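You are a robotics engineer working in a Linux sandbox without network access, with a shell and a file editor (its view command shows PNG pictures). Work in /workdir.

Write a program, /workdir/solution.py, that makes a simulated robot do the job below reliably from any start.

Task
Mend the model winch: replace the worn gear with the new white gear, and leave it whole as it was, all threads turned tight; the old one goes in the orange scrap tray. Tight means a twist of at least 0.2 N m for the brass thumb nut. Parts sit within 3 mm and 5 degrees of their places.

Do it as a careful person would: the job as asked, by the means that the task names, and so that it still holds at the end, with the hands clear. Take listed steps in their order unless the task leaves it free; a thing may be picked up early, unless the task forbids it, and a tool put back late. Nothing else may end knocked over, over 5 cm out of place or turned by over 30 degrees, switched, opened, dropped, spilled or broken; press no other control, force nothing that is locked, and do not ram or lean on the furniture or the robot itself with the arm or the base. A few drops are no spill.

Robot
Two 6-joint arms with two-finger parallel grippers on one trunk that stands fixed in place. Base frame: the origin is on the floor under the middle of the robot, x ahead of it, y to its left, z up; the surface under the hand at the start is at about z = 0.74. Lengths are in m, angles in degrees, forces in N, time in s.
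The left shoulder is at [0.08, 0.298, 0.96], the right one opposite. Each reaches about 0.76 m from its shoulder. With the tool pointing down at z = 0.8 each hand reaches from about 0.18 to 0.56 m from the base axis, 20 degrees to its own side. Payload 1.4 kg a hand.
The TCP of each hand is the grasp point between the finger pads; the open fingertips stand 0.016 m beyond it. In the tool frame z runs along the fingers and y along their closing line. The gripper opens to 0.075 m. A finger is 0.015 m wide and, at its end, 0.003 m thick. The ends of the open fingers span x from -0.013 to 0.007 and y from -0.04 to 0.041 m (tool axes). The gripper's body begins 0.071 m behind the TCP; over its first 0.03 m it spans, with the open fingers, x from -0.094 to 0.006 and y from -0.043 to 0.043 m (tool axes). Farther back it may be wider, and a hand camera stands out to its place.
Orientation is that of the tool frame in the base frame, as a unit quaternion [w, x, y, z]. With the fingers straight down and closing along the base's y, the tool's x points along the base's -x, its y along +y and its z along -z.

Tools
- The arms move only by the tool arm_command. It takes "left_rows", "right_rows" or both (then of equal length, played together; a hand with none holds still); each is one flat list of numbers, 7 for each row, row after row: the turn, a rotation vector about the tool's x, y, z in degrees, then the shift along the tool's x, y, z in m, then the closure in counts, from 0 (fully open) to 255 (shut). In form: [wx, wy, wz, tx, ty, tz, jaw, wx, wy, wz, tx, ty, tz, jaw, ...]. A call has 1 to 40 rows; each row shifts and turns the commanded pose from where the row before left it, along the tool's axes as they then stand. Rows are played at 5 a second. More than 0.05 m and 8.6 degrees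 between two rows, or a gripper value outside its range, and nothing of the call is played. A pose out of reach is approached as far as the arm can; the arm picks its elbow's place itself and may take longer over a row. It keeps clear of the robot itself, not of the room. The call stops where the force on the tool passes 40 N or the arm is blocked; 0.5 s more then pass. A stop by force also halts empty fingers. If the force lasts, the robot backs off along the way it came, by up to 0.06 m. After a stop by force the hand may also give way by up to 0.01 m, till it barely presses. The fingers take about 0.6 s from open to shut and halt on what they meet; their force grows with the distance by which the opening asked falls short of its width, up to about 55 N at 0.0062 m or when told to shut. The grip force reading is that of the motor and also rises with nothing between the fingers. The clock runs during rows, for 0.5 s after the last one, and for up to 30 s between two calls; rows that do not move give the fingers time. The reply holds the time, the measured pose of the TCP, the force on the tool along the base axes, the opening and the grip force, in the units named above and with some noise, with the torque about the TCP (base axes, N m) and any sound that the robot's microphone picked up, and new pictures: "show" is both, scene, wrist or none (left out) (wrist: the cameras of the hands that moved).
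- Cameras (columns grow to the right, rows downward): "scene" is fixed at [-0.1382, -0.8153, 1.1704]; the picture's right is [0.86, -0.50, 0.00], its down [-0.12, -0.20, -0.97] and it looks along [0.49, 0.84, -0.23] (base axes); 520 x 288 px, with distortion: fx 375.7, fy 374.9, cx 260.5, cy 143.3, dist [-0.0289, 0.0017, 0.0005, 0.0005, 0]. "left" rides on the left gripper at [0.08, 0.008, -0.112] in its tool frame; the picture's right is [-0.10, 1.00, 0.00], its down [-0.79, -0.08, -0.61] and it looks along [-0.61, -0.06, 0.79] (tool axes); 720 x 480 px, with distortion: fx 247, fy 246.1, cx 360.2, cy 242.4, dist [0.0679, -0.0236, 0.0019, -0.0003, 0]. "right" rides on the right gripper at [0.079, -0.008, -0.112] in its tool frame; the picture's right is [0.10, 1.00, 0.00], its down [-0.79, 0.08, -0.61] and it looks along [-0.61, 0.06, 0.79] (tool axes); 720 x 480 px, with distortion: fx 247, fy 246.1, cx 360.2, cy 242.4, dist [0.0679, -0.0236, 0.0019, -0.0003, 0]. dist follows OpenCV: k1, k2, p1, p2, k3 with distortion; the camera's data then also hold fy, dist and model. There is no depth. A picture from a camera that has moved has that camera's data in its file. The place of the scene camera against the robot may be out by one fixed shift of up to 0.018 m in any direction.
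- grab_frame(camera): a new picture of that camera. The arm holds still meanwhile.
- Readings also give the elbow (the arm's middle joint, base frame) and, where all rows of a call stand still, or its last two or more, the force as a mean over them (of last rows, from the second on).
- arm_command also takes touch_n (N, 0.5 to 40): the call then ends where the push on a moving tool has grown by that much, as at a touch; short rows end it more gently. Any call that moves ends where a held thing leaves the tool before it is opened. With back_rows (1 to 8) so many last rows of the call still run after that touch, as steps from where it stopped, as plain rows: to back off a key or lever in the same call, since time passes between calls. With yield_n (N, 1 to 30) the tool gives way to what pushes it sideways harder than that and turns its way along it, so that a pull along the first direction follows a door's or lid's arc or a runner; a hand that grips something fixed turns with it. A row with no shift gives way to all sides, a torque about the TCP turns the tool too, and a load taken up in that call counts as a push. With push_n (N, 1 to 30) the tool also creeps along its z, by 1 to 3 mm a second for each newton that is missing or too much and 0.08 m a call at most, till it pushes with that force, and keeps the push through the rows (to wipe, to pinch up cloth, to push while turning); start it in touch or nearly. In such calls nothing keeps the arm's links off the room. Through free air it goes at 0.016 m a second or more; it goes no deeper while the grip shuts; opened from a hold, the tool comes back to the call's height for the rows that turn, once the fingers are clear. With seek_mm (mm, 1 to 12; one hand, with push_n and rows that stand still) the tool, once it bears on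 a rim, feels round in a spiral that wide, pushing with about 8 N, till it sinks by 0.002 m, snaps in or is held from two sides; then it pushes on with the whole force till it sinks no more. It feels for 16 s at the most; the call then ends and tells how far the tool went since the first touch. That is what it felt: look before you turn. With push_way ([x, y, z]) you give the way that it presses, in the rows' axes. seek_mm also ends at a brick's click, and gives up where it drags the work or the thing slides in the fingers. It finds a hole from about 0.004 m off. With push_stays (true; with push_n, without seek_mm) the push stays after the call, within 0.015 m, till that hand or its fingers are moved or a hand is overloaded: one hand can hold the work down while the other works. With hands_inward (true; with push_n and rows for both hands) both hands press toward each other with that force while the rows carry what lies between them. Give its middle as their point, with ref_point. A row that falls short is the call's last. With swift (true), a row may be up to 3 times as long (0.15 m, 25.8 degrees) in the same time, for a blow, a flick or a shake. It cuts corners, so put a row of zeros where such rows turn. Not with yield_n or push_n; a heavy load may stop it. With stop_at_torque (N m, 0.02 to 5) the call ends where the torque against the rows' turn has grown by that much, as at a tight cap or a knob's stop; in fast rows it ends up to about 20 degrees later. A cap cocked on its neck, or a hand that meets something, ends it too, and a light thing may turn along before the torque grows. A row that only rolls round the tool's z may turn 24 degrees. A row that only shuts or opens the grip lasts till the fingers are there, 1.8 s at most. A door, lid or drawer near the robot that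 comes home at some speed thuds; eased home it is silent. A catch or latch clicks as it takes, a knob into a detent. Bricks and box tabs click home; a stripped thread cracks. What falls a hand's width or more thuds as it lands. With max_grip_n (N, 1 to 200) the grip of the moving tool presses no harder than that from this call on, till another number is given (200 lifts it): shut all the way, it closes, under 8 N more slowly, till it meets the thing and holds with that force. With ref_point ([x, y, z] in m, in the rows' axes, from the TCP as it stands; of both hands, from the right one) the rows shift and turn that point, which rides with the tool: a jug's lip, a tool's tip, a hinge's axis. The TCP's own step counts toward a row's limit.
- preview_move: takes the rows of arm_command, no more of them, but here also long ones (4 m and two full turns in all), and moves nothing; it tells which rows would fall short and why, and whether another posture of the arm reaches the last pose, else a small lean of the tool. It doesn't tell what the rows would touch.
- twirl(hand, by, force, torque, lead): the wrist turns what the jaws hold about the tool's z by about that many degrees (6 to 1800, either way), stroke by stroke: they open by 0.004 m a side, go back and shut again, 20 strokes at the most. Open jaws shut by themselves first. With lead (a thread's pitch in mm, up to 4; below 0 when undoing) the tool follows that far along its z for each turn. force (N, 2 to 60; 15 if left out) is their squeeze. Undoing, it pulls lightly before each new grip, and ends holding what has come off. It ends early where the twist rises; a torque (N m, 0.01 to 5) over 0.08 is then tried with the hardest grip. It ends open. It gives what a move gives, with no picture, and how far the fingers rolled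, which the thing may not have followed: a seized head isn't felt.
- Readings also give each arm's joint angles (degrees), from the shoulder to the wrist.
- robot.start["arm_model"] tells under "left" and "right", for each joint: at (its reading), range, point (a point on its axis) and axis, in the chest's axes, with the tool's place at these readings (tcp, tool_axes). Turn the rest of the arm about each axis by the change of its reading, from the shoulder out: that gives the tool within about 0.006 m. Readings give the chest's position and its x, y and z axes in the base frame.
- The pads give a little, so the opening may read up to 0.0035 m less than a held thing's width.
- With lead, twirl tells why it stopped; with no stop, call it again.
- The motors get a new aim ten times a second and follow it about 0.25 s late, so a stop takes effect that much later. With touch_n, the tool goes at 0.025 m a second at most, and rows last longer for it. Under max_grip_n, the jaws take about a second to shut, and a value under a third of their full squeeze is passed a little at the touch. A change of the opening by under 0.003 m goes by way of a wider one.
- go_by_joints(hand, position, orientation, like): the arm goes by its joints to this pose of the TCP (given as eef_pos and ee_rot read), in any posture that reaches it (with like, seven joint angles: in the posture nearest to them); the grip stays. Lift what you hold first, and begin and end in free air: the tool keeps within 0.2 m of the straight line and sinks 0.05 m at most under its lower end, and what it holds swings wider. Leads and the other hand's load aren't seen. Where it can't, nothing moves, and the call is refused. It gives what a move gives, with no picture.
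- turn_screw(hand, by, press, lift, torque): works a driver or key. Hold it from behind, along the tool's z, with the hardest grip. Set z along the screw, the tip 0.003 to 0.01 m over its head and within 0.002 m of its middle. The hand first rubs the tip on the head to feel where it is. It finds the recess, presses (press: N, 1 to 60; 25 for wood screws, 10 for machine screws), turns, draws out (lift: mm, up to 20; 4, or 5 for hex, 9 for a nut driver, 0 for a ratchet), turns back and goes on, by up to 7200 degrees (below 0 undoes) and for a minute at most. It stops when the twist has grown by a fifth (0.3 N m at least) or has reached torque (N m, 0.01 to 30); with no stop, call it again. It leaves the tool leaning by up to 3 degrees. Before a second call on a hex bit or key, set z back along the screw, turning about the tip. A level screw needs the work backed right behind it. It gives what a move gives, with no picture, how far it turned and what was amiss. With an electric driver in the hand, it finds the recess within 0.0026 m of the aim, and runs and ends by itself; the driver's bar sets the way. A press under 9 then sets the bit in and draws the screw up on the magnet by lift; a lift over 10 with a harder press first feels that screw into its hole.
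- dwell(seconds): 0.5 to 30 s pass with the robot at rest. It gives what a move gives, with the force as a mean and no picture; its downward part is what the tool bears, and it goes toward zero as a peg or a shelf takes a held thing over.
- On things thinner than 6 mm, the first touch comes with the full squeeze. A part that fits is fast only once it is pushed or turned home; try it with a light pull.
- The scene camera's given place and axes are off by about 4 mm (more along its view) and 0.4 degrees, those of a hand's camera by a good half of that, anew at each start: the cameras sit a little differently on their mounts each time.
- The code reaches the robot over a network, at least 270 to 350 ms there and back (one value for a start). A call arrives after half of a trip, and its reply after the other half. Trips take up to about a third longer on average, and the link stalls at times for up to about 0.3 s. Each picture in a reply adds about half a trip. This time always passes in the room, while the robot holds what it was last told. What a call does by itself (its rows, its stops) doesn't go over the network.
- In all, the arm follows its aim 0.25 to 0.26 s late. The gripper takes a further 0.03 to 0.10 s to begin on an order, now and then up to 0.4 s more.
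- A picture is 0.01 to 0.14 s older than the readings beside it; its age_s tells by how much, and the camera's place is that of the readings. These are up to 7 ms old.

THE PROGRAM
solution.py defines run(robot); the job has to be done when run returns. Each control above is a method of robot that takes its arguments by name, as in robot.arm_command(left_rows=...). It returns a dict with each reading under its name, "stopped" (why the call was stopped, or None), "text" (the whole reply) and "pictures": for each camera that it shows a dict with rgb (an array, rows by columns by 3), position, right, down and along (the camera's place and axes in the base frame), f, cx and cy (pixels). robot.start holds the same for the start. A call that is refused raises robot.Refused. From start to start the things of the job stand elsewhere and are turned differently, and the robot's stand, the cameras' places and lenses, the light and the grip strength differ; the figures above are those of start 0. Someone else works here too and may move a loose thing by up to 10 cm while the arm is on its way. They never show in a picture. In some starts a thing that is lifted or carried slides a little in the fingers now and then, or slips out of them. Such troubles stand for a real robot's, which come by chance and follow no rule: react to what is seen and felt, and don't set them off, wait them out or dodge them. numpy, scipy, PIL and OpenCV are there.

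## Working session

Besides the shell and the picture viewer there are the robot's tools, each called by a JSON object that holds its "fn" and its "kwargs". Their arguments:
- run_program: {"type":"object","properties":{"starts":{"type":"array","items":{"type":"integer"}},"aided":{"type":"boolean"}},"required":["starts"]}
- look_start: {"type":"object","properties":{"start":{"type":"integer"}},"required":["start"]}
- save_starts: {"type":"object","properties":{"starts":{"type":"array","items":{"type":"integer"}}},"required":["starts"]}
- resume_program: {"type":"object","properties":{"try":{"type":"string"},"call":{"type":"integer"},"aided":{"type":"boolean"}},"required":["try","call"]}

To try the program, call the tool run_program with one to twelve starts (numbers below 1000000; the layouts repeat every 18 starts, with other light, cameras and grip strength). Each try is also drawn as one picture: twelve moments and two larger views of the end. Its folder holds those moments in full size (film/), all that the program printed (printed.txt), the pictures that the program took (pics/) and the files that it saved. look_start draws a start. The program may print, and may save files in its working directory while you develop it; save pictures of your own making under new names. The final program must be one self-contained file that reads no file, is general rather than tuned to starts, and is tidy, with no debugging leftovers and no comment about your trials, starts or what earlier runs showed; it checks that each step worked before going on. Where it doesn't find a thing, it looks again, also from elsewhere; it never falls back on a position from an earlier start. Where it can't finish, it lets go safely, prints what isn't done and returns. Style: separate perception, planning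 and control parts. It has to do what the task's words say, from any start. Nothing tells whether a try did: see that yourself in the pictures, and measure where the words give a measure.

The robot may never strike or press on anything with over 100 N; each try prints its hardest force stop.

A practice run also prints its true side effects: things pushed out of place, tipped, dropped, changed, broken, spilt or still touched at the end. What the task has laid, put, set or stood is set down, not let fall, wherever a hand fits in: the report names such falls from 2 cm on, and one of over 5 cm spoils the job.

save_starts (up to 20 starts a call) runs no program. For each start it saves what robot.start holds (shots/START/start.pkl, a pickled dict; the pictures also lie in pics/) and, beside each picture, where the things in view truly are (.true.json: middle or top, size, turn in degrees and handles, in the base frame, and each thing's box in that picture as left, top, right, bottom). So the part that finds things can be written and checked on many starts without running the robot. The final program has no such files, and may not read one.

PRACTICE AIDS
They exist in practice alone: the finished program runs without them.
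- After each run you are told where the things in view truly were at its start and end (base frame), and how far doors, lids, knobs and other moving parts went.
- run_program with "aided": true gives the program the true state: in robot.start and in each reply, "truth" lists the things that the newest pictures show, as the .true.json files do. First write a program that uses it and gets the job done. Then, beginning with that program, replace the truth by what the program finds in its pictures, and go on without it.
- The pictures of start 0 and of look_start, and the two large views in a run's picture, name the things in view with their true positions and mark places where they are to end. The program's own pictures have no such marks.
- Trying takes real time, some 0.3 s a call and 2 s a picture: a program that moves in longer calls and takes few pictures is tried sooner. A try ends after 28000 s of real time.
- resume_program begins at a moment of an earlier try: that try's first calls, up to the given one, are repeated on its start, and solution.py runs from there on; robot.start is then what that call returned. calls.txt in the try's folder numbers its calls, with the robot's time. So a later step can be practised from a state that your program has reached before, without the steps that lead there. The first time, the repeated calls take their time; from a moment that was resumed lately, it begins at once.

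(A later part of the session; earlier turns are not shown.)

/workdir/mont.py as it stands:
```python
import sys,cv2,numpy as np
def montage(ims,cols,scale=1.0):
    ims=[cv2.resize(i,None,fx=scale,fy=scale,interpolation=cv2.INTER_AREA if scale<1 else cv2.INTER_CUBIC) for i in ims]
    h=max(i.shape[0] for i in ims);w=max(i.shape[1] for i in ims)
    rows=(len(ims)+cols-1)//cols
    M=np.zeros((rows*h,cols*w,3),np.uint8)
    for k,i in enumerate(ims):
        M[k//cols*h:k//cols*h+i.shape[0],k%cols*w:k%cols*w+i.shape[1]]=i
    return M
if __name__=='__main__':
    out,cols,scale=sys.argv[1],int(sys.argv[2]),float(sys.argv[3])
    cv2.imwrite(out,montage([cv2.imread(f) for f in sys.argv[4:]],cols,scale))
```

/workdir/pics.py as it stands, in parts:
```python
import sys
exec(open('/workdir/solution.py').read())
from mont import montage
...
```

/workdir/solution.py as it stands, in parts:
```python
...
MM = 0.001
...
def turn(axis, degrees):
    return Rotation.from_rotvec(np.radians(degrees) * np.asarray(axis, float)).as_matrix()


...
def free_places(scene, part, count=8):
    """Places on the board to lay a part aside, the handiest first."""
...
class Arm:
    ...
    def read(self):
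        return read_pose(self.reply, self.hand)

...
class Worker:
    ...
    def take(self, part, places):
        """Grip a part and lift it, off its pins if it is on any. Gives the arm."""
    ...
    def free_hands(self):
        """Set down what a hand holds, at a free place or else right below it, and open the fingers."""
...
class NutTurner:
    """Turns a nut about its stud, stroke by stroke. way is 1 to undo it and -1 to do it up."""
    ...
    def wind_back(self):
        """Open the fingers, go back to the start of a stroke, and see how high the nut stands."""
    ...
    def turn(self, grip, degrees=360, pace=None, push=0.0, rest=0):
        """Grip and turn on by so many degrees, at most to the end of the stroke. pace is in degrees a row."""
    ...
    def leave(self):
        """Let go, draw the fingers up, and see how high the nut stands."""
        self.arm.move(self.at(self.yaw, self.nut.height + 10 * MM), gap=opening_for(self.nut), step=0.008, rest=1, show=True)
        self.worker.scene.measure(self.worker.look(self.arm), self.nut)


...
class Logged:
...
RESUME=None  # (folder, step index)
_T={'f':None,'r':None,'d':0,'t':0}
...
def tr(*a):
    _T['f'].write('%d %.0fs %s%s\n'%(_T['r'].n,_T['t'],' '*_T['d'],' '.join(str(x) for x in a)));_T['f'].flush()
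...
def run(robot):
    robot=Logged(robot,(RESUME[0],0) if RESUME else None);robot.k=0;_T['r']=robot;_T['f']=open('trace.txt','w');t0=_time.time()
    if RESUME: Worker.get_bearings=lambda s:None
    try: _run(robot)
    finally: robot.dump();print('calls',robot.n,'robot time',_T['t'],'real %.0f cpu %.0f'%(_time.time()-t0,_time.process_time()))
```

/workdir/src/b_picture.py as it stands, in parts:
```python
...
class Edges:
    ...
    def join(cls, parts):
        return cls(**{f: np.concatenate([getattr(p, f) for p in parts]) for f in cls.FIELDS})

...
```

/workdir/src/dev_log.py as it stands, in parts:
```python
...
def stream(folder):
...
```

```bash
cd /workdir; for s in 34 27 32; do echo == $s; awk '$1<=80' runs/020_start$s/trace.txt | grep "= turn\|measure.* first\|TROUBLE\|__init__\|first  (.*/.*/.*/" | cut -c1-170 | awk '/= turn/{print last; print; next} /measure/{last=$0; next} {print last; print}' | head -36; done
```

```text
== 34

5 20s __init__ first thumb nut 1
9 29s  = measure True first  (-1.4 61.7 75.4) y0.2 t0.0 true(0 62 74 y-90 t0) 71/80
9 29s = __init__ left tilt 0 235..465
13 33s = measure True first  (-1.4 61.7 75.5) y0.2 t0.0 true(0 62 74 y-90 t0) 65/80
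14 38s = turn (30,) turns 0.64 rise 2.1 l (0.1 60.6 94.3) y104 t0 gap 24.8 F[-0.5, -0.1, 2.6] M-0.05
16 42s = measure True first  (-1.4 61.7 76.5) y0.2 t0.0 true(0 62 75 y140 t0) 64/80
17 48s = turn (30,) turns 1.28 rise 3.1 l (-0.0 62.7 95.7) y104 t0 gap 24.8 F[0.6, -0.4, 0.4] M-0.03
20 52s = measure True first  (-1.4 61.7 76.8) y0.2 t0.0 true(0 62 76 y8 t0) 63/80
21 58s = turn (30,) turns 1.92 rise 3.4 l (-0.6 62.9 96.9) y105 t0 gap 24.5 F[0.1, 0.5, 1.4] M-0.07
23 61s = measure True first  (-1.4 61.7 77.6) y0.2 t0.0 true(0 62 76 y-121 t0) 68/80
24 67s = turn (30,) turns 2.56 rise 4.2 l (-0.5 62.8 98.8) y105 t0 gap 24.8 F[2.1, 1.4, 1.0] M-0.10
26 70s = measure True first  (-1.4 61.7 78.3) y0.2 t0.0 true(0 62 77 y109 t0) 67/80
27 76s = turn (30,) turns 3.19 rise 5.0 l (-0.8 61.1 99.8) y104 t0 gap 24.7 F[-0.5, 0.7, -0.9] M-0.04
29 80s = measure True first  (-1.4 61.7 79.1) y0.2 t0.0 true(0 62 78 y-21 t0) 65/80
30 86s = turn (30,) turns 3.83 rise 5.7 l (-1.4 61.5 99.0) y105 t0 gap 24.5 F[-3.7, -0.9, -0.4] M-0.10
32 89s = measure True first  (-1.4 61.7 79.7) y0.2 t0.0 true(0 62 78 y-152 t0) 70/80
33 95s = turn (30,) turns 4.47 rise 6.0 l (-0.4 61.0 99.9) y104 t0 gap 24.9 F[-0.6, -0.1, 2.0] M-0.08
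35 99s = measure True first  (-1.4 61.7 80.5) y0.2 t0.0 true(0 62 79 y78 t0) 64/80
36 104s = turn (30,) turns 5.11 rise 6.0 l (-1.4 61.8 98.9) y105 t1 gap 24.9 F[-3.2, -0.5, 0.5] M-0.06
60 136s  = measure True first  (0.0 62.1 78.1) y-0.0 t0.0 true(0 62 80 y-53 t0) 43/52
61 138s  look l (-0.7 62.4 99.1) y-10 t0 gap 24.6 F[-2.8, 0.8, -4.8] M0.01 fit 157/166  jump 1.6mm 0.4d first  (0.3 62.1 78.5) y-0.0 t0.2 true(1 62 80 y-53 t0) 40/52 44/5
60 136s  = measure True first  (0.0 62.1 78.1) y-0.0 t0.0 true(0 62 80 y-53 t0) 43/52
65 144s  TROUBLE the first thumb nut does not come off
60 136s  = measure True first  (0.0 62.1 78.1) y-0.0 t0.0 true(0 62 80 y-53 t0) 43/52
65 144s __init__ first thumb nut 1
74 156s  = measure True first  (0.3 62.1 79.9) y-0.1 t0.0 true(1 62 80 y-52 t0) 71/80
74 156s = __init__ left tilt 0 235..465
78 160s = measure True first  (0.3 62.1 79.8) y-0.1 t0.0 true(1 62 80 y-52 t0) 77/80
79 166s = turn (30,) turns 0.64 rise 6.0 l (1.5 62.5 100.2) y105 t0 gap 24.4 F[3.1, -0.1, 0.9] M-0.04
== 27

4 15s __init__ first thumb nut 1
11 28s  = measure True first  (-1.2 61.9 74.8) y0.1 t0.0 true(0 62 74 y-90 t0) 69/80
11 28s = __init__ left tilt 0 230..465
14 30s = measure True first  (-1.2 61.9 75.2) y0.1 t0.0 true(0 62 74 y-90 t0) 65/79
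15 36s = turn (30,) turns 0.65 rise 1.8 l (-0.7 59.3 94.2) y105 t0 gap 24.6 F[3.6, -1.7, 1.1] M-0.06
20 43s = measure True first  (-1.2 61.9 75.3) y0.1 t0.0 true(0 62 75 y147 t0) 67/79
21 49s = turn (30,) turns 1.31 rise 2.0 l (-0.2 60.4 98.1) y104 t0 gap 24.8 F[0.8, -0.1, 3.5] M-0.06
23 53s = measure True first  (-1.2 61.9 76.2) y0.1 t0.0 true(0 62 76 y22 t0) 65/80
24 59s = turn (30,) turns 1.96 rise 2.9 l (-0.9 61.9 98.6) y104 t0 gap 24.9 F[1.8, -1.3, 2.1] M-0.05
26 62s = measure True first  (-1.2 61.9 77.0) y0.1 t0.0 true(0 62 76 y-103 t0) 67/80
27 68s = turn (30,) turns 2.61 rise 3.6 l (-2.1 61.5 100.0) y105 t0 gap 25.2 F[-0.5, 0.4, 1.8] M-0.06
31 75s = measure True first  (-1.2 61.9 77.6) y0.1 t0.0 true(0 62 77 y132 t0) 69/80
32 81s = turn (30,) turns 3.26 rise 4.2 l (-1.4 60.9 97.3) y104 t0 gap 24.4 F[0.4, -0.5, 1.1] M-0.03
35 86s = measure True first  (-1.2 61.9 78.4) y0.1 t0.0 true(0 62 78 y4 t0) 69/79
36 92s = turn (30,) turns 3.92 rise 5.0 l (-0.8 60.5 99.0) y105 t0 gap 25.0 F[2.0, -0.5, 1.1] M-0.03
42 99s = measure True first  (-1.2 61.9 79.0) y0.1 t0.0 true(0 62 78 y-121 t0) 66/80
43 105s = turn (30,) turns 4.57 rise 5.7 l (-1.0 59.8 98.9) y104 t0 gap 24.7 F[-1.9, 0.6, 1.9] M-0.01
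46 110s = measure True first  (-1.2 61.9 79.3) y0.1 t0.0 true(0 62 79 y114 t0) 67/80
47 116s = turn (30,) turns 5.22 rise 6.0 l (-0.9 59.5 101.3) y105 t0 gap 25.0 F[-3.5, -1.3, -0.5] M-0.02
51 122s = measure True first  (-1.2 61.9 80.2) y0.1 t0.0 true(0 62 80 y-10 t0) 68/79
52 128s = turn (30,) turns 5.88 rise 6.0 l (-1.3 60.8 100.8) y104 t0 gap 24.9 F[0.0, -0.9, 0.8] M-0.07
72 157s  = measure True first  (-0.1 62.0 79.4) y0.2 t0.0 true(0 62 80 y-136 t0) 38/52
73 159s  look l (-0.7 62.2 98.8) y10 t0 gap 24.8 F[0.7, -0.3, -3.1] M-0.05 fit 129/141  jump 1.9mm 0.2d first  (0.1 62.0 79.5) y0.2 t0.1 true(0 62 80 y-136 t0) 39/52 41/5
72 157s  = measure True first  (-0.1 62.0 79.4) y0.2 t0.0 true(0 62 80 y-136 t0) 38/52
77 166s  TROUBLE the first thumb nut does not come off
72 157s  = measure True first  (-0.1 62.0 79.4) y0.2 t0.0 true(0 62 80 y-136 t0) 38/52
77 166s __init__ first thumb nut 1
== 32

5 17s __init__ first thumb nut 1
9 25s  = measure True first  (-0.7 62.0 75.1) y-0.2 t0.0 true(0 62 74 y-90 t0) 62/80
9 25s = __init__ left tilt 0 235..465
11 27s = measure True first  (-0.7 62.0 75.0) y-0.2 t0.0 true(0 62 74 y-90 t0) 65/80
12 33s = turn (30,) turns 0.64 rise 1.7 l (-2.2 59.8 94.9) y104 t1 gap 24.9 F[-0.9, 0.2, 2.9] M-0.03
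17 39s = measure True first  (-0.7 62.0 75.8) y-0.2 t0.0 true(0 62 75 y140 t0) 65/80
18 44s = turn (30,) turns 1.28 rise 2.4 l (-1.2 59.8 97.1) y104 t0 gap 25.0 F[0.4, -0.6, 0.8] M-0.04
20 48s = measure True first  (-0.7 62.0 76.7) y-0.2 t0.0 true(0 62 76 y8 t0) 72/80
21 54s = turn (30,) turns 1.92 rise 3.4 l (-1.5 61.6 98.6) y104 t1 gap 24.3 F[1.5, -0.2, 0.4] M-0.04
25 59s = measure True first  (-0.7 62.0 76.7) y-0.2 t0.0 true(0 62 76 y-122 t0) 69/80
26 65s = turn (30,) turns 2.56 rise 3.4 l (-1.1 59.7 97.0) y105 t0 gap 24.8 F[2.3, -0.2, 0.8] M-0.06
32 72s = measure True first  (-0.7 62.0 77.8) y-0.2 t0.0 true(0 62 77 y108 t0) 68/80
33 78s = turn (30,) turns 3.19 rise 4.5 l (-2.1 60.0 97.9) y104 t0 gap 24.7 F[2.6, -1.4, 1.1] M-0.06
36 83s = measure True first  (-0.7 62.0 78.3) y-0.2 t0.0 true(0 62 78 y-25 t0) 71/79
37 88s = turn (30,) turns 3.83 rise 5.0 l (-3.0 60.2 98.9) y104 t1 gap 24.6 F[2.2, -0.3, 1.3] M-0.04
39 92s = measure True first  (-0.7 62.0 78.9) y-0.2 t0.0 true(0 62 78 y-153 t0) 71/80
40 98s = turn (30,) turns 4.47 rise 5.6 l (-1.9 59.0 102.0) y104 t0 gap 24.9 F[1.6, -1.2, 2.0] M-0.01
44 103s = measure True first  (-0.7 62.0 79.9) y-0.2 t0.0 true(0 62 79 y76 t0) 69/80
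45 109s = turn (30,) turns 5.11 rise 6.0 l (-2.1 59.7 100.9) y104 t1 gap 24.6 F[2.0, -0.6, 1.0] M-0.07
49 114s = measure True first  (-0.7 62.0 80.0) y-0.2 t0.0 true(0 62 80 y-55 t0) 69/80
50 120s = turn (30,) turns 5.75 rise 6.0 l (-1.7 60.3 100.2) y105 t1 gap 24.7 F[0.2, -0.1, 2.6] M-0.04
65 143s  = measure True first  (-0.6 62.3 79.2) y0.2 t0.0 true(0 63 80 y176 t0) 47/50
66 145s  look l (-3.6 63.2 97.8) y-10 t8 gap 24.7 F[-2.2, 0.7, -6.2] M-0.05 fit 152/155  jump 0.8mm 0.1d first  (-0.6 62.4 79.2) y0.2 t0.2 true(0 63 80 y176 t0) 47/50 47/
65 143s  = measure True first  (-0.6 62.3 79.2) y0.2 t0.0 true(0 63 80 y176 t0) 47/50
70 151s  TROUBLE the first thumb nut does not come off
65 143s  = measure True first  (-0.6 62.3 79.2) y0.2 t0.0 true(0 63 80 y176 t0) 47/50
70 151s __init__ first thumb nut 1
77 161s  = measure True first  (-0.6 62.4 80.3) y0.3 t0.0 true(0 63 80 y176 t0) 71/80
77 161s = __init__ left tilt 0 235..465
```

```bash
cd /workdir; awk '$1>=274 && $1<=330' runs/020_start25/trace.txt | cut -c1-220 | grep -v "= align\|scrap\|white\|first\|second\|bearin"
```

```text
275 586s  look l (-1.9 -12.5 52.6) y-80 t16 gap 65.5 F[1.3, 0.0, 0.1] M-0.01 fit 200/238  jump 1.3mm 0.3d
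275 586s  = measure True drum (-0.4 -16.5 24.2) y-0.1 t0.0 true(0 -16 25 y-90 t0) 72/90
277 587s  look l (-1.5 -12.0 51.6) y-80 t16 gap 65.5 F[2.7, -0.2, 0.0] M0.00 fit 206/238  jump 1.1mm 0.1d
277 587s  = measure True drum (-0.5 -16.5 24.2) y-0.1 t0.0 true(0 -16 25 y-90 t0) 71/91
279 591s  look l (-1.5 -11.6 49.2) y-80 t16 gap 45.7 F[-1.3, 0.1, 0.4] M0.00 fit 207/229  jump 2.6mm 0.2d
279 591s  = measure True drum (-0.5 -16.5 24.3) y-0.1 t0.0 true(-1 -17 25 y-90 t0) 51/56
280 594s  look l (-1.5 -11.6 52.1) y-80 t16 gap 45.7 F[0.8, -0.3, -0.4] M0.01 fit 210/229  jump 0.6mm 0.1d drum (-0.6 -16.5 27.1) y-0.1 t0.1 true(-1 -17 28 y-90 t0) 67/84 68/85 68/85
284 600s  TROUBLE the drum does not come off
284 600s free_hands 
284 600s take drum
284 600s  travel left (-0.2 -17.3 51.8) y90 t0
287 609s   look l (-0.5 -20.7 121.9) y90 t0 gap 65.9 F[-1.3, -0.8, 0.3] M-0.02 fit 259/298  jump 1.4mm 0.1d
290 613s  look l (-0.9 -18.1 88.5) y90 t0 gap 65.9 F[0.6, -0.1, 0.1] M0.03 fit 246/288  jump 0.5mm 0.1d
290 613s  = measure True drum (-0.4 -16.6 24.0) y0.0 t0.0 true(-1 -17 25 y-90 t0) 47/67
297 620s  look l (-0.1 -16.0 48.7) y90 t0 gap 65.9 F[-1.3, -0.4, 0.5] M0.00 fit 230/256  jump 0.8mm 0.2d
297 620s  = measure True drum (-0.4 -16.7 24.0) y0.0 t0.0 true(-1 -17 25 y-90 t0) 64/80
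301 624s  look l (-1.0 -17.2 50.6) y90 t0 gap 65.9 F[-3.8, 1.0, -0.5] M-0.01 fit 230/259  jump 0.9mm 0.1d
301 624s  = measure True drum (-0.4 -16.7 24.0) y0.1 t0.0 true(-1 -17 25 y-90 t0) 65/81
303 628s  look l (-0.6 -17.0 50.6) y90 t0 gap 46.4 F[1.7, -0.4, 2.0] M0.03 fit 188/217  jump 0.5mm 0.3d
303 628s  = measure True drum (-0.4 -16.8 24.3) y0.0 t0.0 true(-1 -16 25 y-91 t0) 40/46
304 630s  look l (-0.6 -17.0 53.5) y90 t0 gap 46.4 F[0.9, -0.3, -1.4] M-0.01 fit 185/218  jump 0.9mm 0.1d drum (-0.5 -16.9 27.2) y0.0 t0.1 true(-1 -16 28 y-91 t0) 45/59 42/60 54/62
308 637s  TROUBLE the drum does not come off
308 637s free_hands 
308 637s take drum
308 637s  travel left (-0.2 -18.7 50.9) y90 t0
311 641s   look l (1.3 -16.8 119.7) y90 t1 gap 66.5 F[3.3, -0.2, 0.3] M-0.04 fit 242/291  jump 2.6mm 0.4d
315 646s  look l (0.2 -16.0 86.3) y90 t0 gap 66.5 F[-2.2, -0.7, 0.1] M0.01 fit 249/287  jump 2.0mm 0.2d
315 646s  = measure True drum (-0.4 -16.7 24.1) y0.0 t0.0 true(-1 -16 25 y-91 t0) 51/66
321 652s  look l (-1.3 -16.8 50.5) y90 t0 gap 66.5 F[1.8, -0.8, 0.5] M0.01 fit 232/260  jump 0.5mm 0.2d
321 652s  = measure True drum (-0.4 -16.8 24.3) y0.0 t0.0 true(-1 -16 25 y-91 t0) 64/80
323 654s  look l (-0.3 -17.1 51.7) y90 t0 gap 66.5 F[-1.3, 0.1, 0.1] M0.01 fit 234/262  jump 1.0mm 0.2d
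323 654s  = measure True drum (-0.4 -16.8 24.2) y0.0 t0.0 true(-1 -16 25 y-91 t0) 58/79
325 658s  look l (-0.4 -17.7 54.2) y90 t0 gap 46.0 F[4.9, 0.0, 1.7] M0.03 fit 185/218  jump 2.2mm 0.1d
325 658s  = measure True drum (-0.4 -16.8 24.4) y0.2 t0.0 true(0 -16 25 y-91 t0) 43/47
326 660s  look l (-0.4 -17.7 61.3) y90 t0 gap 46.0 F[0.4, 0.3, -0.5] M0.00 fit 191/224  jump 0.9mm 0.2d drum (-0.5 -16.8 31.4) y0.2 t0.2 true(0 -16 32 y-91 t0) 49/61 52/62 52/64
329 664s  look l (-1.1 -17.7 110.2) y90 t1 gap 46.0 F[-0.5, 0.2, -0.2] M0.01 fit 176/205  jump 0.4mm 0.3d drum (-0.9 -16.9 80.3) y0.2 t0.4 true(0 -16 80 y-91 t0) 57/60 53/60 62/63
329 664s set_down drum
329 664s  travel left (-14.5 196.7 29.9) y90 t0
```

```bash
cd /workdir; awk '($1>=262 && $1<=281) || ($1>=398 && $1<=425)' runs/020_start30/trace.txt | cut -c1-220 | grep -v "= align\|measure.*\(scrap\|drum\|second\|bearin\|worn\)"
```

```text
262 503s  look l (-153.5 -83.6 41.1) y-27 t1 gap 15.7 F[0.8, 0.1, -0.6] M0.03 fit 134/175  jump 1.6mm 0.9d white  (-152.2 -84.6 12.9) y3.4 t0.9 true(-151 -85 11 y-9 t0) 59/70 60/67 60/67
262 503s thread white gear
262 503s  travel left (-0.4 18.4 52.2) y-91 t0
264 509s   look l (-1.4 14.8 130.4) y-91 t1 gap 15.7 F[-0.5, 0.3, 0.2] M0.07 fit 236/248  jump 1.4mm 0.2d white  (-1.4 13.2 102.2) y-60.7 t0.7 true(-2 11 99 y-73 t1) 66/70 68/68 69/69
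266 511s  look l (-0.2 17.3 110.7) y-91 t1 gap 15.7 F[-0.2, -0.6, -0.8] M0.02 fit 241/249  jump 0.4mm 0.1d white  (-0.2 15.7 82.5) y-60.8 t0.6 true(-1 14 80 y-73 t1) 66/70 67/68 66/69
266 511s  feel_onto_pins (-0.1 17.1 24.0)
267 513s   look l (0.0 18.5 109.4) y-91 t0 gap 15.7 F[0.7, -1.6, 0.5] M0.00 fit 238/247  jump 1.1mm 0.1d white  (0.2 17.0 81.2) y-60.7 t0.4 true(-1 15 78 y-73 t1) 66/69 66/68 67/68
268 514s   look l (-0.6 18.9 106.6) y-91 t0 gap 15.7 F[0.0, -0.3, 0.5] M0.00 fit 235/245  jump 0.6mm 0.2d white  (-0.7 17.5 78.4) y-60.5 t0.3 true(-1 15 76 y-73 t0) 65/70 66/68 64/68
269 516s   look l (-0.4 19.7 104.7) y-90 t0 gap 15.7 F[0.1, 0.4, 0.1] M-0.02 fit 234/242  jump 1.1mm 0.2d white  (-0.5 18.5 76.5) y-60.4 t0.5 true(-1 16 74 y-73 t0) 66/70 66/68 63/68
270 518s   look l (0.1 19.0 103.4) y-91 t0 gap 15.7 F[-0.4, -0.6, 0.4] M0.02 fit 230/243  jump 0.2mm 0.1d white  (0.1 17.7 75.1) y-60.5 t0.2 true(-1 16 72 y-73 t1) 64/70 66/68 66/68
271 519s   look l (0.1 19.0 103.1) y-91 t0 gap 15.7 F[0.3, 0.5, 0.5] M-0.01 fit 233/244  jump 0.1mm 0.2d white  (0.1 17.7 74.9) y-60.5 t0.1 true(-1 16 72 y-73 t1) 64/70 66/68 66/68
272 521s   look l (-0.1 19.6 102.5) y-91 t0 gap 15.7 F[-0.9, 1.2, 1.3] M-0.01 fit 235/243  jump 0.4mm 0.2d white  (-0.0 18.4 74.3) y-60.5 t0.2 true(-1 16 71 y-72 t1) 64/70 66/68 66/68
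273 522s   look l (-0.2 19.8 100.5) y-90 t0 gap 15.7 F[-0.4, 1.0, 0.2] M-0.01 fit 235/242  jump 0.6mm 0.1d white  (-0.0 18.6 72.3) y-60.4 t0.3 true(-1 16 69 y-72 t1) 67/70 66/68 66/68
274 524s   look l (-0.1 19.8 99.4) y-90 t0 gap 15.7 F[0.9, 1.2, 1.0] M-0.04 fit 235/243  jump 0.2mm 0.1d white  (0.1 18.5 71.1) y-60.4 t0.3 true(-1 16 68 y-72 t1) 67/69 66/68 66/69
275 525s   look l (0.1 19.8 97.0) y-90 t0 gap 15.7 F[0.1, 2.2, 0.1] M-0.01 fit 233/240  jump 0.2mm 0.1d white  (0.2 18.5 68.7) y-60.4 t0.3 true(-1 16 66 y-72 t1) 65/69 65/68 64/67
275 525s  = feel_onto_pins True
275 525s  lower (-0.1 18.5 52.2)
276 529s   look l (0.0 19.8 55.4) y-90 t1 gap 15.6 F[0.4, 0.0, 4.5] M0.03 fit 209/219  jump 0.5mm 0.3d white  (0.3 18.7 27.2) y-60.4 t0.6 true(0 17 25 y-72 t1) 60/71 60/69 60/69
277 531s   look l (0.0 19.9 55.4) y-90 t1 gap 15.6 F[-1.1, 1.9, 4.8] M-0.04 fit 208/219  jump 0.6mm 0.2d white  (0.3 18.7 27.2) y-60.4 t0.6 true(0 17 25 y-72 t1) 61/70 59/69 60/69
278 537s   look l (0.2 19.9 55.3) y-90 t0 gap 15.4 F[-1.3, 0.5, 5.4] M0.00 fit 210/219  jump 0.5mm 0.2d white  (0.3 18.8 27.1) y-60.5 t0.4 true(0 16 24 y-71 t0) 56/69 58/69 58/69
279 544s   look l (0.3 19.9 55.3) y-91 t0 gap 15.4 F[-1.1, 0.4, 7.1] M0.02 fit 207/220  jump 0.2mm 0.2d white  (0.4 18.8 27.0) y-61.1 t0.5 true(0 16 24 y-71 t0) 58/69 58/69 59/69
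279 544s  = lower lacks 3.0 l (0.3 19.9 55.3) y-91 t0 gap 15.4 F[-1.1, 0.4, 7.1] M0.02
279 544s  TROUBLE the white gear hangs on its pins
279 544s free_hands 
279 544s  set_down white gear
279 544s   travel left (-90.4 3.5 28.2) y-50 t0
402 740s  look l (-34.7 129.8 19.5) y40 t0 gap 45.4 F[-0.2, -0.3, 0.8] M0.03 fit 65/78  jump 1.1mm 0.2d
402 740s  = measure True first  (-34.4 129.8 0.0) y49.9 t0.0 true(-34 129 0 y142 t0) 66/79
404 743s  look l (-34.2 130.0 19.4) y40 t0 gap 24.4 F[-0.5, 0.6, 2.0] M-0.03 fit 66/77  jump 0.3mm 0.1d
404 743s  = measure True first  (-34.3 129.8 0.0) y49.9 t0.0 true(-34 129 1 y143 t1) 34/50
406 745s  look l (-35.4 130.0 30.0) y40 t0 gap 24.4 F[-0.8, -0.8, -0.9] M0.01 fit 77/91  jump 1.1mm 0.2d first  (-35.6 129.8 10.7) y49.9 t0.1 true(-35 129 11 y143 t1) 40/50 40/50 40/50
406 745s thread first thumb nut
406 745s  travel left (0.2 62.2 99.4) y-11 t0
408 750s   TROUBLE the first thumb nut slipped out of the fingers
408 750s free_hands 
409 751s find first thumb nut
409 751s  travel left (-34.6 129.0 114.1) y-7 t0
411 755s   look l (-34.0 130.8 118.0) y-7 t1 gap 74.5 F[0.7, -0.6, 0.1] M0.00 fit 197/218  jump 1.6mm 0.2d
411 755s  = measure False first  (-33.6 128.9 0.0) y49.7 t0.0 true(-34 128 0 y144 t0) 0/0
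411 755s  = measure True first  (-34.7 128.5 0.0) y49.7 t0.0 true(-34 128 0 y144 t0) 73/80
411 755s take first thumb nut
411 755s  travel left (-35.4 127.8 19.5) y40 t0
412 759s   look l (-36.1 128.0 115.0) y39 t0 gap 44.5 F[0.3, -1.3, -0.5] M-0.04 fit 122/127  jump 0.3mm 0.2d
412 759s  = measure True first  (-34.7 128.1 0.0) y49.7 t0.0 true(-34 128 0 y144 t0) 59/79
414 762s  look l (-35.3 127.9 36.7) y39 t0 gap 44.5 F[-1.2, 0.8, 0.0] M-0.03 fit 73/77  jump 1.3mm 0.3d
414 762s  = measure True first  (-34.8 128.1 0.0) y49.7 t0.0 true(-34 128 0 y144 t0) 58/79
419 766s  look l (-36.1 126.8 18.8) y40 t0 gap 44.5 F[0.4, -0.2, 0.6] M-0.01 fit 69/79  jump 0.9mm 0.2d
419 766s  = measure True first  (-34.8 128.2 0.0) y49.7 t0.0 true(-34 128 0 y144 t0) 63/79
421 770s  look l (-36.1 126.5 18.9) y39 t0 gap 24.5 F[-0.4, -0.1, 3.8] M-0.02 fit 71/81  jump 0.2mm 0.1d
421 770s  = measure True first  (-34.3 127.9 0.0) y49.7 t0.0 true(-34 127 1 y145 t0) 35/49
423 772s  look l (-37.3 126.6 28.6) y39 t0 gap 24.5 F[1.2, -0.5, -2.8] M0.01 fit 78/86  jump 1.0mm 0.3d first  (-35.5 128.0 9.7) y49.7 t0.2 true(-35 127 10 y145 t0) 39/50 38/48 38/48
423 772s thread first thumb nut
423 772s  travel left (-2.4 63.1 98.9) y-20 t0
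```

```bash
cd /workdir; grep -h "= lower" runs/020_*/trace.txt | awk '{print $6}' | sort -n | uniq -c | tr '\n' ';' | tr -s ' '; echo
cp runs/020_start19/solution.py solution.py
python3 - <<'E'
s=open('/workdir/solution.py').read()
s=s.replace("robot=Logged(robot,(RESUME[0],0) if RESUME else None)","robot=Logged(robot,('020_start19',180))")
s+='''
_ton=take_off_nut
def take_off_nut(w,nut):
    if _T['r'].n<180: return _ton(w,nut)
    def lift():
        try:
            arm=w.take(nut,free_places(w.scene,nut));tr('LIFTED');return True
        except Trouble as t:
            w.free_hands();return False
    if not lift():
        t=NutTurner(w,nut,-1);t.wind_back()
        for i in range(6): t.turn(18,25,pace=7,rest=2,push=1*MM)
        t.wind_back();t.leave()
        t=NutTurner(w,nut,1);t.wind_back()
        for i in range(9): t.turn(18,25,pace=7,rest=2)
        t.wind_back()
        for i in range(4): t.turn(18,25,pace=7,rest=2)
        t.leave();lift()
    raise SystemExit
'''
open('/workdir/solution.py','w').write(s)
E
diff <(sed -n '1,/^import time as _time/p' solution.py) <(sed -n '1,/^import time as _time/p' runs/020_start19/solution.py) && echo same
```

```text
 2 -1.1; 1 -1.0; 1 -0.8; 2 -0.6; 2 -0.5; 3 -0.4; 6 -0.3; 4 -0.2; 4 -0.1; 3 -0.0; 3 0.0; 5 0.1; 7 0.2; 6 0.3; 8 0.4; 7 0.5; 3 0.6; 6 0.7; 5 0.8; 4 0.9; 7 1.0; 8 1.1; 3 1.2; 2 1.3; 1 1.5; 1 1.7; 1 1.9; 1 2.0; 1 2.2; 1 2.3; 1 2.5; 1 2.6; 2 2.9; 1 3.0;
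same
```

{"fn": "resume_program", "kwargs": {"try": "020_start19", "call": 180, "aided": true}}

```text
start 19: the program ran to its end; ended at 460 s after 13 calls; force stops 0; side effects: wn nut1 is still touched; picture: runs/021_start19/film.png
truly, at the start (base frame, m): white gear middle [0.349, 0.123, 0.765], turned 104.0 degrees; winch drum middle [0.48, 0.119, 0.798], turned -90.0 degrees; bearing bar middle [0.48, 0.135, 0.823], turned -90.0 degrees; brass thumb nut middle [0.48, 0.197, 0.834], turned -90.0 degrees; brass thumb nut middle [0.48, 0.073, 0.834], turned -90.0 degrees; worn gear middle [0.48, 0.152, 0.789], turned -90.0 degrees; orange scrap tray top [0.47, -0.043, 0.757], turned -80.0 degrees; orange scrap tray middle [0.47, -0.043, 0.763], turned -80.0 degrees; winch repair board middle [0.44, 0.135, 0.75], turned -90.0 degrees; winch housing middle [0.48, 0.135, 0.796], turned -90.0 degrees; folded club t-shirt middle [0.44, -0.263, 0.771], turned -89.0 degrees; folded club t-shirt middle [0.448, -0.258, 0.75], turned -91.0 degrees
truly, at the end (base frame, m): white gear middle [0.349, 0.123, 0.765], turned 104.0 degrees; winch drum middle [0.479, 0.118, 0.798], turned -90.0 degrees; bearing bar middle [0.479, 0.135, 0.823], turned -90.0 degrees; brass thumb nut middle [0.445, 0.263, 0.76], turned -116.0 degrees; brass thumb nut middle [0.478, 0.074, 0.851], turned -5.0 degrees; worn gear middle [0.479, 0.151, 0.789], turned -90.0 degrees; orange scrap tray top [0.47, -0.043, 0.757], turned -80.0 degrees; winch housing middle [0.48, 0.135, 0.796], turned -90.0 degrees; winch repair board middle [0.44, 0.135, 0.75], turned -90.0 degrees; orange scrap tray middle [0.47, -0.043, 0.763], turned -80.0 degrees; teal club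 t-shirt middle [0.754, -0.056, 0.775], its own corners (two of the hem, then the upper outer ends) [[0.78, -0.099, 0.741], [0.743, -0.06, 0.741], [0.779, 0.054, 0.741], [0.788, -0.027, 0.741]], the middle of its top edge [0.773, -0.033, 0.806], 16% lying open; folded club t-shirt middle [0.448, -0.258, 0.75], turned -91.0 degrees; folded club t-shirt middle [0.44, -0.263, 0.771], turned -89.0 degrees; winch leaflet middle [0.764, 0.331, 0.873], turned -83.0 degrees
TROUBLE 178 the second thumb nut slipped out of the fingers
Once more, as the second thumb nut slipped out of the fingers.
calls 193 robot time 459.2 real 52 cpu 12
```

```bash
cd /workdir; awk '$1>=180' runs/021_start19/trace.txt | cut -c1-220; grep -h "= lower" runs/020_*/trace.txt -B1 | grep -A1 look | awk '/look/{l=$0} /= lower/{if ($6>1.6) print substr(l,index(l,"jump")+15,80), $6}'
```

```text
180 429s   look l (-4.7 -59.0 122.2) y-27 t15 gap 75.2 F[2.5, -0.5, -0.6] M-0.05 fit 101/111  jump 1.2mm 0.6d
180 429s  = measure True second (-0.2 -62.8 80.1) y0.0 t0.0 true(-1 -62 80 y-5 t0) 66/80
180 429s  = measure True second (-0.2 -62.8 80.1) y0.0 t0.0 true(-1 -62 80 y-5 t0) 66/80
180 429s take second thumb nut
180 429s  travel left (-0.5 -63.7 99.6) y70 t0
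182 445s   look l (-0.8 -65.9 119.0) y69 t0 gap 44.9 F[-1.1, 0.2, 0.9] M0.00 fit 162/175  jump 1.0mm 0.2d
182 445s  = measure True white  (-131.4 -12.4 0.0) y1.4 t0.0 true(-131 -12 0 y104 t0) 104/105
182 445s  = measure True scrap  (-9.8 -178.9 0.0) y99.7 t0.0 true(-10 -178 0 y-80 t0) 29/29
184 447s  look l (-0.7 -63.9 114.6) y70 t0 gap 44.9 F[4.1, -2.0, -0.3] M-0.04 fit 208/220  jump 1.4mm 0.4d
184 447s  = measure True second (-0.2 -62.8 79.6) y-0.0 t0.0 true(-1 -62 80 y-5 t0) 65/80
184 447s  = align [0.3  0.95 0.5 ] of [2.  2.5 3. ]
187 450s  look l (-0.4 -63.7 99.9) y70 t0 gap 44.9 F[0.9, -0.6, 0.6] M-0.03 fit 176/186  jump 1.4mm 0.2d
187 450s  = measure True second (-0.1 -62.8 79.7) y0.1 t0.0 true(-1 -62 80 y-5 t0) 68/80
187 450s  = align [0.13 0.67 0.19] of [1.2 1.4 2. ]
189 454s  look l (0.1 -63.3 95.6) y70 t0 gap 24.6 F[-1.6, -0.1, 1.3] M-0.01 fit 196/209  jump 0.3mm 0.1d
189 454s  = measure True second (-0.2 -62.9 79.9) y0.1 t0.0 true(0 -62 80 y-5 t0) 38/49
190 457s  look l (0.6 -63.4 101.2) y70 t0 gap 24.6 F[-0.6, 0.2, -1.3] M0.02 fit 201/212  jump 1.1mm 0.1d second (0.3 -62.9 85.5) y0.1 t0.3 true(0 -62 86 y-5 t0) 39/49 39/50 39/50
193 459s  look l (-1.4 -62.4 106.3) y70 t1 gap 24.6 F[-0.1, 1.0, -1.8] M0.01 fit 194/213  jump 1.4mm 0.1d second (-1.9 -61.8 90.6) y0.1 t0.9 true(-2 -61 91 y-5 t1) 39/49 37/53 40/53
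193 459s LIFTED
 drum (-124.8 133.1 2.0) y89.9 t0.1 true(-122 133 1 y-1 t2) 46/63 51/63 48/63 2.0
 white  (-0.2 18.5 26.3) y-39.8 t0.5 true(0 17 25 y-130 t1) 59/71 59/70 58/70 2.3
 white  (0.1 18.3 26.9) y-29.5 t0.2 true(0 16 25 y-157 t1) 59/68 61/68 63/69 2.9
 bearin (-88.1 166.1 2.9) y-0.1 t0.3 true(-88 167 4 y-90 t0) 58/86 56/86 56/86 2.9
 first  (-34.9 130.1 2.6) y50.1 t0.1 true(-35 130 3 y-100 t0) 33/49 33/48 36/48 2.6
 white  (-0.2 17.3 26.5) y-20.1 t0.3 true(0 16 24 y-71 t0) 64/69 63/68 62/68 2.5
 bearin (0.2 0.7 67.9) y0.3 t0.2 true(0 0 67 y-90 t1) 67/88 67/88 69/90 1.9
 bearin (-90.6 166.4 1.7) y0.3 t0.6 true(-91 168 3 y-90 t1) 56/84 57/85 55/90 1.7
 white  (0.4 18.8 27.0) y-61.1 t0.5 true(0 16 24 y-71 t0) 58/69 58/69 59/69 3.0
 white  (-90.1 2.0 2.2) y-19.9 t0.1 true(-89 1 1 y-30 t0) 69/69 68/69 68/69 2.2
```

```bash
cd /workdir; cat > /tmp/st.py <<'E'
import re,glob,collections,numpy as np,sys
np.set_printoptions(precision=1,suppress=True)
S=collections.defaultdict(lambda:collections.defaultdict(list))
N=r'(-?[\d.]+)'
for f in glob.glob('runs/%s_*/trace.txt'%sys.argv[1]):
    yaw=0
    for l in open(f):
        m=re.search(r'look (\w) \(%s %s %s\) y%s t%s'%((N,)*5),l)
        if m: yaw=float(m[5]);held=True;tz=float(m[4])
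        else: held=False
        m=re.search(r'(\w+)( g)? +\(%s %s %s\) y\S+ t\S+ true\(%s %s %s '%((N,)*6),l)
        if m and 'False' not in l:
            e=np.array(list(map(float,m.groups()[2:5])));t=np.array(list(map(float,m.groups()[5:8])));d=e-t
            if np.abs(d).max()>8: continue
            c,s=np.cos(np.radians(yaw)),np.sin(np.radians(yaw))
            kind='held' if held else 'mounted' if e[2]>20 else 'stand'
            if not held and tz-e[2]>60: continue
            if held and not (abs(e[0])<4 and abs(e[1])<66): kind='heldoff'
            S[(m[1],kind)][f].append([c*d[0]+s*d[1],-s*d[0]+c*d[1],d[2]])
for k in sorted(S):
    M=np.array([np.mean(v,0) for v in S[k].values()]);print(k,len(M),'mean',M.mean(0),'sd',M.std(0),'z range',M[:,2].min().round(1),M[:,2].max().round(1))
E
python3 /tmp/st.py 020
```

```text
('bearin', 'held') 11 mean [-0.8  0.2  0.4] sd [0.2 0.3 0.3] z range 0.0 0.9
('bearin', 'heldoff') 11 mean [-0.1 -0.3 -0.5] sd [0.5 0.4 0.2] z range -0.9 -0.2
('bearin', 'mounted') 11 mean [-0.3 -0.1  0.6] sd [0.4 0.4 0.2] z range 0.3 1.0
('bearin', 'stand') 11 mean [-0.6 -0.4 -0.2] sd [0.6 0.5 0.1] z range -0.2 0.0
('drum', 'held') 11 mean [-1.2  0.   0.9] sd [1.  0.4 0.8] z range -0.2 3.0
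('drum', 'heldoff') 11 mean [-0.5 -0.3 -0.6] sd [0.9 0.5 0.7] z range -1.4 0.9
('drum', 'mounted') 11 mean [-0.3 -0.  -0.4] sd [0.1 0.3 0.2] z range -0.8 0.0
('drum', 'stand') 11 mean [-0.3  0.  -1. ] sd [1.4 0.9 0. ] z range -1.0 -1.0
('first', 'held') 12 mean [-0.3  0.4 -0.3] sd [0.5 0.3 0.4] z range -1.0 0.3
('first', 'heldoff') 12 mean [ 0.3  0.6 -0.9] sd [0.4 0.3 0.4] z range -1.6 -0.2
('first', 'mounted') 12 mean [ 0.2 -0.1 -0.1] sd [0.3 0.2 0.3] z range -0.7 0.2
('first', 'stand') 12 mean [ 0.   0.7 -0.2] sd [0.4 0.3 0.1] z range -0.2 0.0
('scrap', 'stand') 11 mean [ 2.  -0.4  0. ] sd [1.2 1.1 0. ] z range 0.0 0.0
('second', 'held') 12 mean [-0.5 -0.3  0.1] sd [0.4 0.4 0.3] z range -0.7 0.6
('second', 'heldoff') 11 mean [-0.5 -0.4 -0.6] sd [0.6 0.4 0.5] z range -1.5 0.5
('second', 'mounted') 12 mean [-0.1 -0.1 -0.2] sd [0.2 0.3 0.1] z range -0.5 0.0
('second', 'stand') 11 mean [-0.6 -0.5 -0.1] sd [0.3 0.4 0.1] z range -0.2 0.0
('white', 'held') 11 mean [-1.   0.   1.2] sd [0.5 0.4 0.7] z range 0.1 2.5
('white', 'heldoff') 11 mean [-0.6 -0.5 -0.3] sd [0.9 0.7 0.6] z range -0.8 1.5
('white', 'mounted') 11 mean [-0.5 -0.2  0.4] sd [0.4 0.3 0.2] z range 0.0 0.7
('white', 'stand') 11 mean [-0.5 -0.2 -0.2] sd [0.5 0.6 0.1] z range -0.2 0.0
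('worn', 'held') 11 mean [-0.5  0.1 -0.1] sd [0.3 0.5 0.2] z range -0.5 0.2
('worn', 'heldoff') 11 mean [ 0.6 -0.4 -0.5] sd [0.5 0.4 0.4] z range -1.6 -0.0
('worn', 'mounted') 11 mean [-0.4  0.3 -0.1] sd [0.5 0.4 0.3] z range -0.4 0.8
('worn', 'stand') 11 mean [ 0.4 -0.4  0. ] sd [0.7 0.5 0. ] z range 0.0 0.0
```

```bash
cd /workdir; python3 - <<'E'
import glob,re
for f in sorted(glob.glob('runs/020_*/trace.txt')):
    seq=[];out=[];tilt=''
    for l in open(f):
        if '= __init__' in l: tilt=l.split('__init__')[1].strip()
        m=re.search(r'= turn \(60, (14|4)\).*gap (\S+).*M(\S+)',l)
        if m: seq.append((m[1],m[3],m[2]))
        if 'STEP' in l and seq:
            print(f[9:-10],tilt,len(seq),'base %.2f'%(sorted(float(s[1]) for s in seq[:-5] or seq)[len(seq[:-5] or seq)//2]),'max free %.2f'%max([float(s[1]) for s in seq[:-9]] or [0]),' '.join(s[1]+('*' if s[0]=='14' else '') for s in seq[-9:]));seq=[]
E
cat > /tmp/a.py <<'E'
exec(open('/workdir/ov.py').read())
for F in sorted(glob.glob('runs/020_*')):
    G={}
    g=None
    for e in stream('/workdir/'+F):
        if e[0]=='call' and e[1]=='arm_command':
            k,r=e[2],e[3]
            if 'max_grip_n' in k:
                h='left' if 'left_rows' in k else 'right';G.setdefault(k['max_grip_n'],[]).append(r[h+'_grip_force'])
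    print(F,{k:(round(np.median(v)),round(min(v))) for k,v in G.items()})
E
python3 /tmp/a.py
```

```text
start20 left tilt 0 465..235 14 base 0.01 max free 0.03 0.01* 0.04* 0.08* 0.32* 0.29 0.38 0.31 0.43 0.51
start20 left tilt 8 445..220 18 base 0.00 max free 0.02 0.00* 0.05* 0.20* 0.26 0.30 0.36 0.31 0.45 0.48
start21 left tilt 0 470..240 11 base 0.04 max free 0.05 0.05* 0.03* 0.03* 0.01* 0.03* 0.13* 0.31* 0.39 0.47
start21 left tilt 0 455..220 24 base 0.04 max free 0.10 0.04* 0.04* 0.01* 0.02* 0.02* 0.06* 0.11* 0.34* 0.38
start22 left tilt 16 425..270 7 base 0.10 max free 0.00 0.08* 0.10* 0.18* 0.26 0.32 0.35 0.42
start22 left tilt 32 395..275 24 base 0.02 max free 0.07 0.02* 0.02* 0.01* 0.01* 0.09* 0.24* 0.29 0.38 0.41
start24 left tilt 0 455..225 12 base 0.02 max free 0.06 0.02* 0.00* 0.02* 0.09* 0.13* 0.25* 0.29 0.39 0.44
start24 left tilt 8 440..215 16 base 0.04 max free 0.05 0.05* 0.05* 0.08* 0.08* 0.22* 0.25 0.30 0.39 0.43
start25 left tilt 8 465..240 14 base 0.00 max free 0.04 0.02* -0.01* 0.00* 0.00* 0.02* 0.11* 0.31* 0.41 0.43
start25 left tilt 24 415..260 29 base 0.01 max free 0.07 0.00* 0.07* 0.03* 0.03* 0.11* 0.34* 0.21 0.38 0.35
start27 left tilt 0 465..230 10 base 0.04 max free 0.04 0.02* 0.02* 0.06* 0.10* 0.26* 0.33 0.33 0.38 0.42
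start27 left tilt 8 445..220 16 base 0.04 max free 0.06 -0.01* 0.05* 0.04* 0.04* 0.21* 0.22 0.28 0.35 0.45
start28 left tilt 0 445..215 13 base 0.01 max free 0.02 -0.03* 0.02* 0.01* 0.10* 0.20* 0.27 0.26 0.39 0.42
start28 right tilt 0 510..280 47 base 0.03 max free 0.07 0.03* -0.01* 0.07* 0.18* 0.17 0.16 0.28 0.37 0.38
start30 left tilt 0 460..225 12 base 0.02 max free 0.01 0.02* 0.17* 0.22 0.24 0.28 0.20 0.26 0.34 0.41
start30 left tilt 0 440..210 30 base 0.03 max free 0.07 -0.01* 0.02* 0.03* 0.11* 0.21* 0.26 0.30 0.37 0.40
start32 left tilt 8 460..240 4 base 0.37 max free 0.00 0.21* 0.30 0.37 0.44
start32 left tilt 16 420..250 15 base 0.03 max free 0.08 0.04* 0.05* 0.01* 0.12* 0.23* 0.26 0.33 0.38 0.47
start33 left tilt 0 445..215 12 base 0.04 max free 0.05 0.06* 0.03* 0.02* 0.04* 0.11* 0.30* 0.32 0.43 0.50
start33 left tilt 8 430..205 31 base 0.03 max free 0.06 0.05* 0.05* 0.05* 0.04* 0.05* 0.09* 0.27* 0.38 0.36
start34 left tilt 0 465..235 13 base 0.01 max free 0.04 -0.02* -0.01* 0.02* 0.10* 0.18* 0.26 0.30 0.37 0.42
start34 left tilt 0 450..220 13 base 0.04 max free 0.04 0.00* 0.04* 0.05* 0.09* 0.29* 0.27 0.32 0.35 0.53
runs/020_start19 {60: (51, 51), 30: (30, 8)}
runs/020_start20 {30: (28, 25), 60: (58, 57), 18: (15, 14)}
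runs/020_start21 {60: (52, 51), 30: (30, 27), 18: (15, 14)}
runs/020_start22 {60: (53, 52), 30: (31, 26), 18: (15, 14)}
runs/020_start24 {60: (51, 50), 30: (30, 28), 18: (15, 14)}
runs/020_start25 {60: (57, 56), 30: (27, 26), 18: (16, 15)}
runs/020_start27 {30: (28, 25), 60: (58, 58), 18: (16, 14)}
runs/020_start28 {60: (54, 53), 30: (26, 25), 18: (15, 14)}
runs/020_start30 {60: (51, 48), 30: (30, 28), 18: (15, 14)}
runs/020_start32 {30: (31, 26), 60: (53, 52), 18: (15, 14)}
runs/020_start33 {60: (51, 50), 30: (30, 28), 18: (15, 14)}
runs/020_start34 {30: (30, 28), 60: (51, 50), 18: (15, 14)}
```

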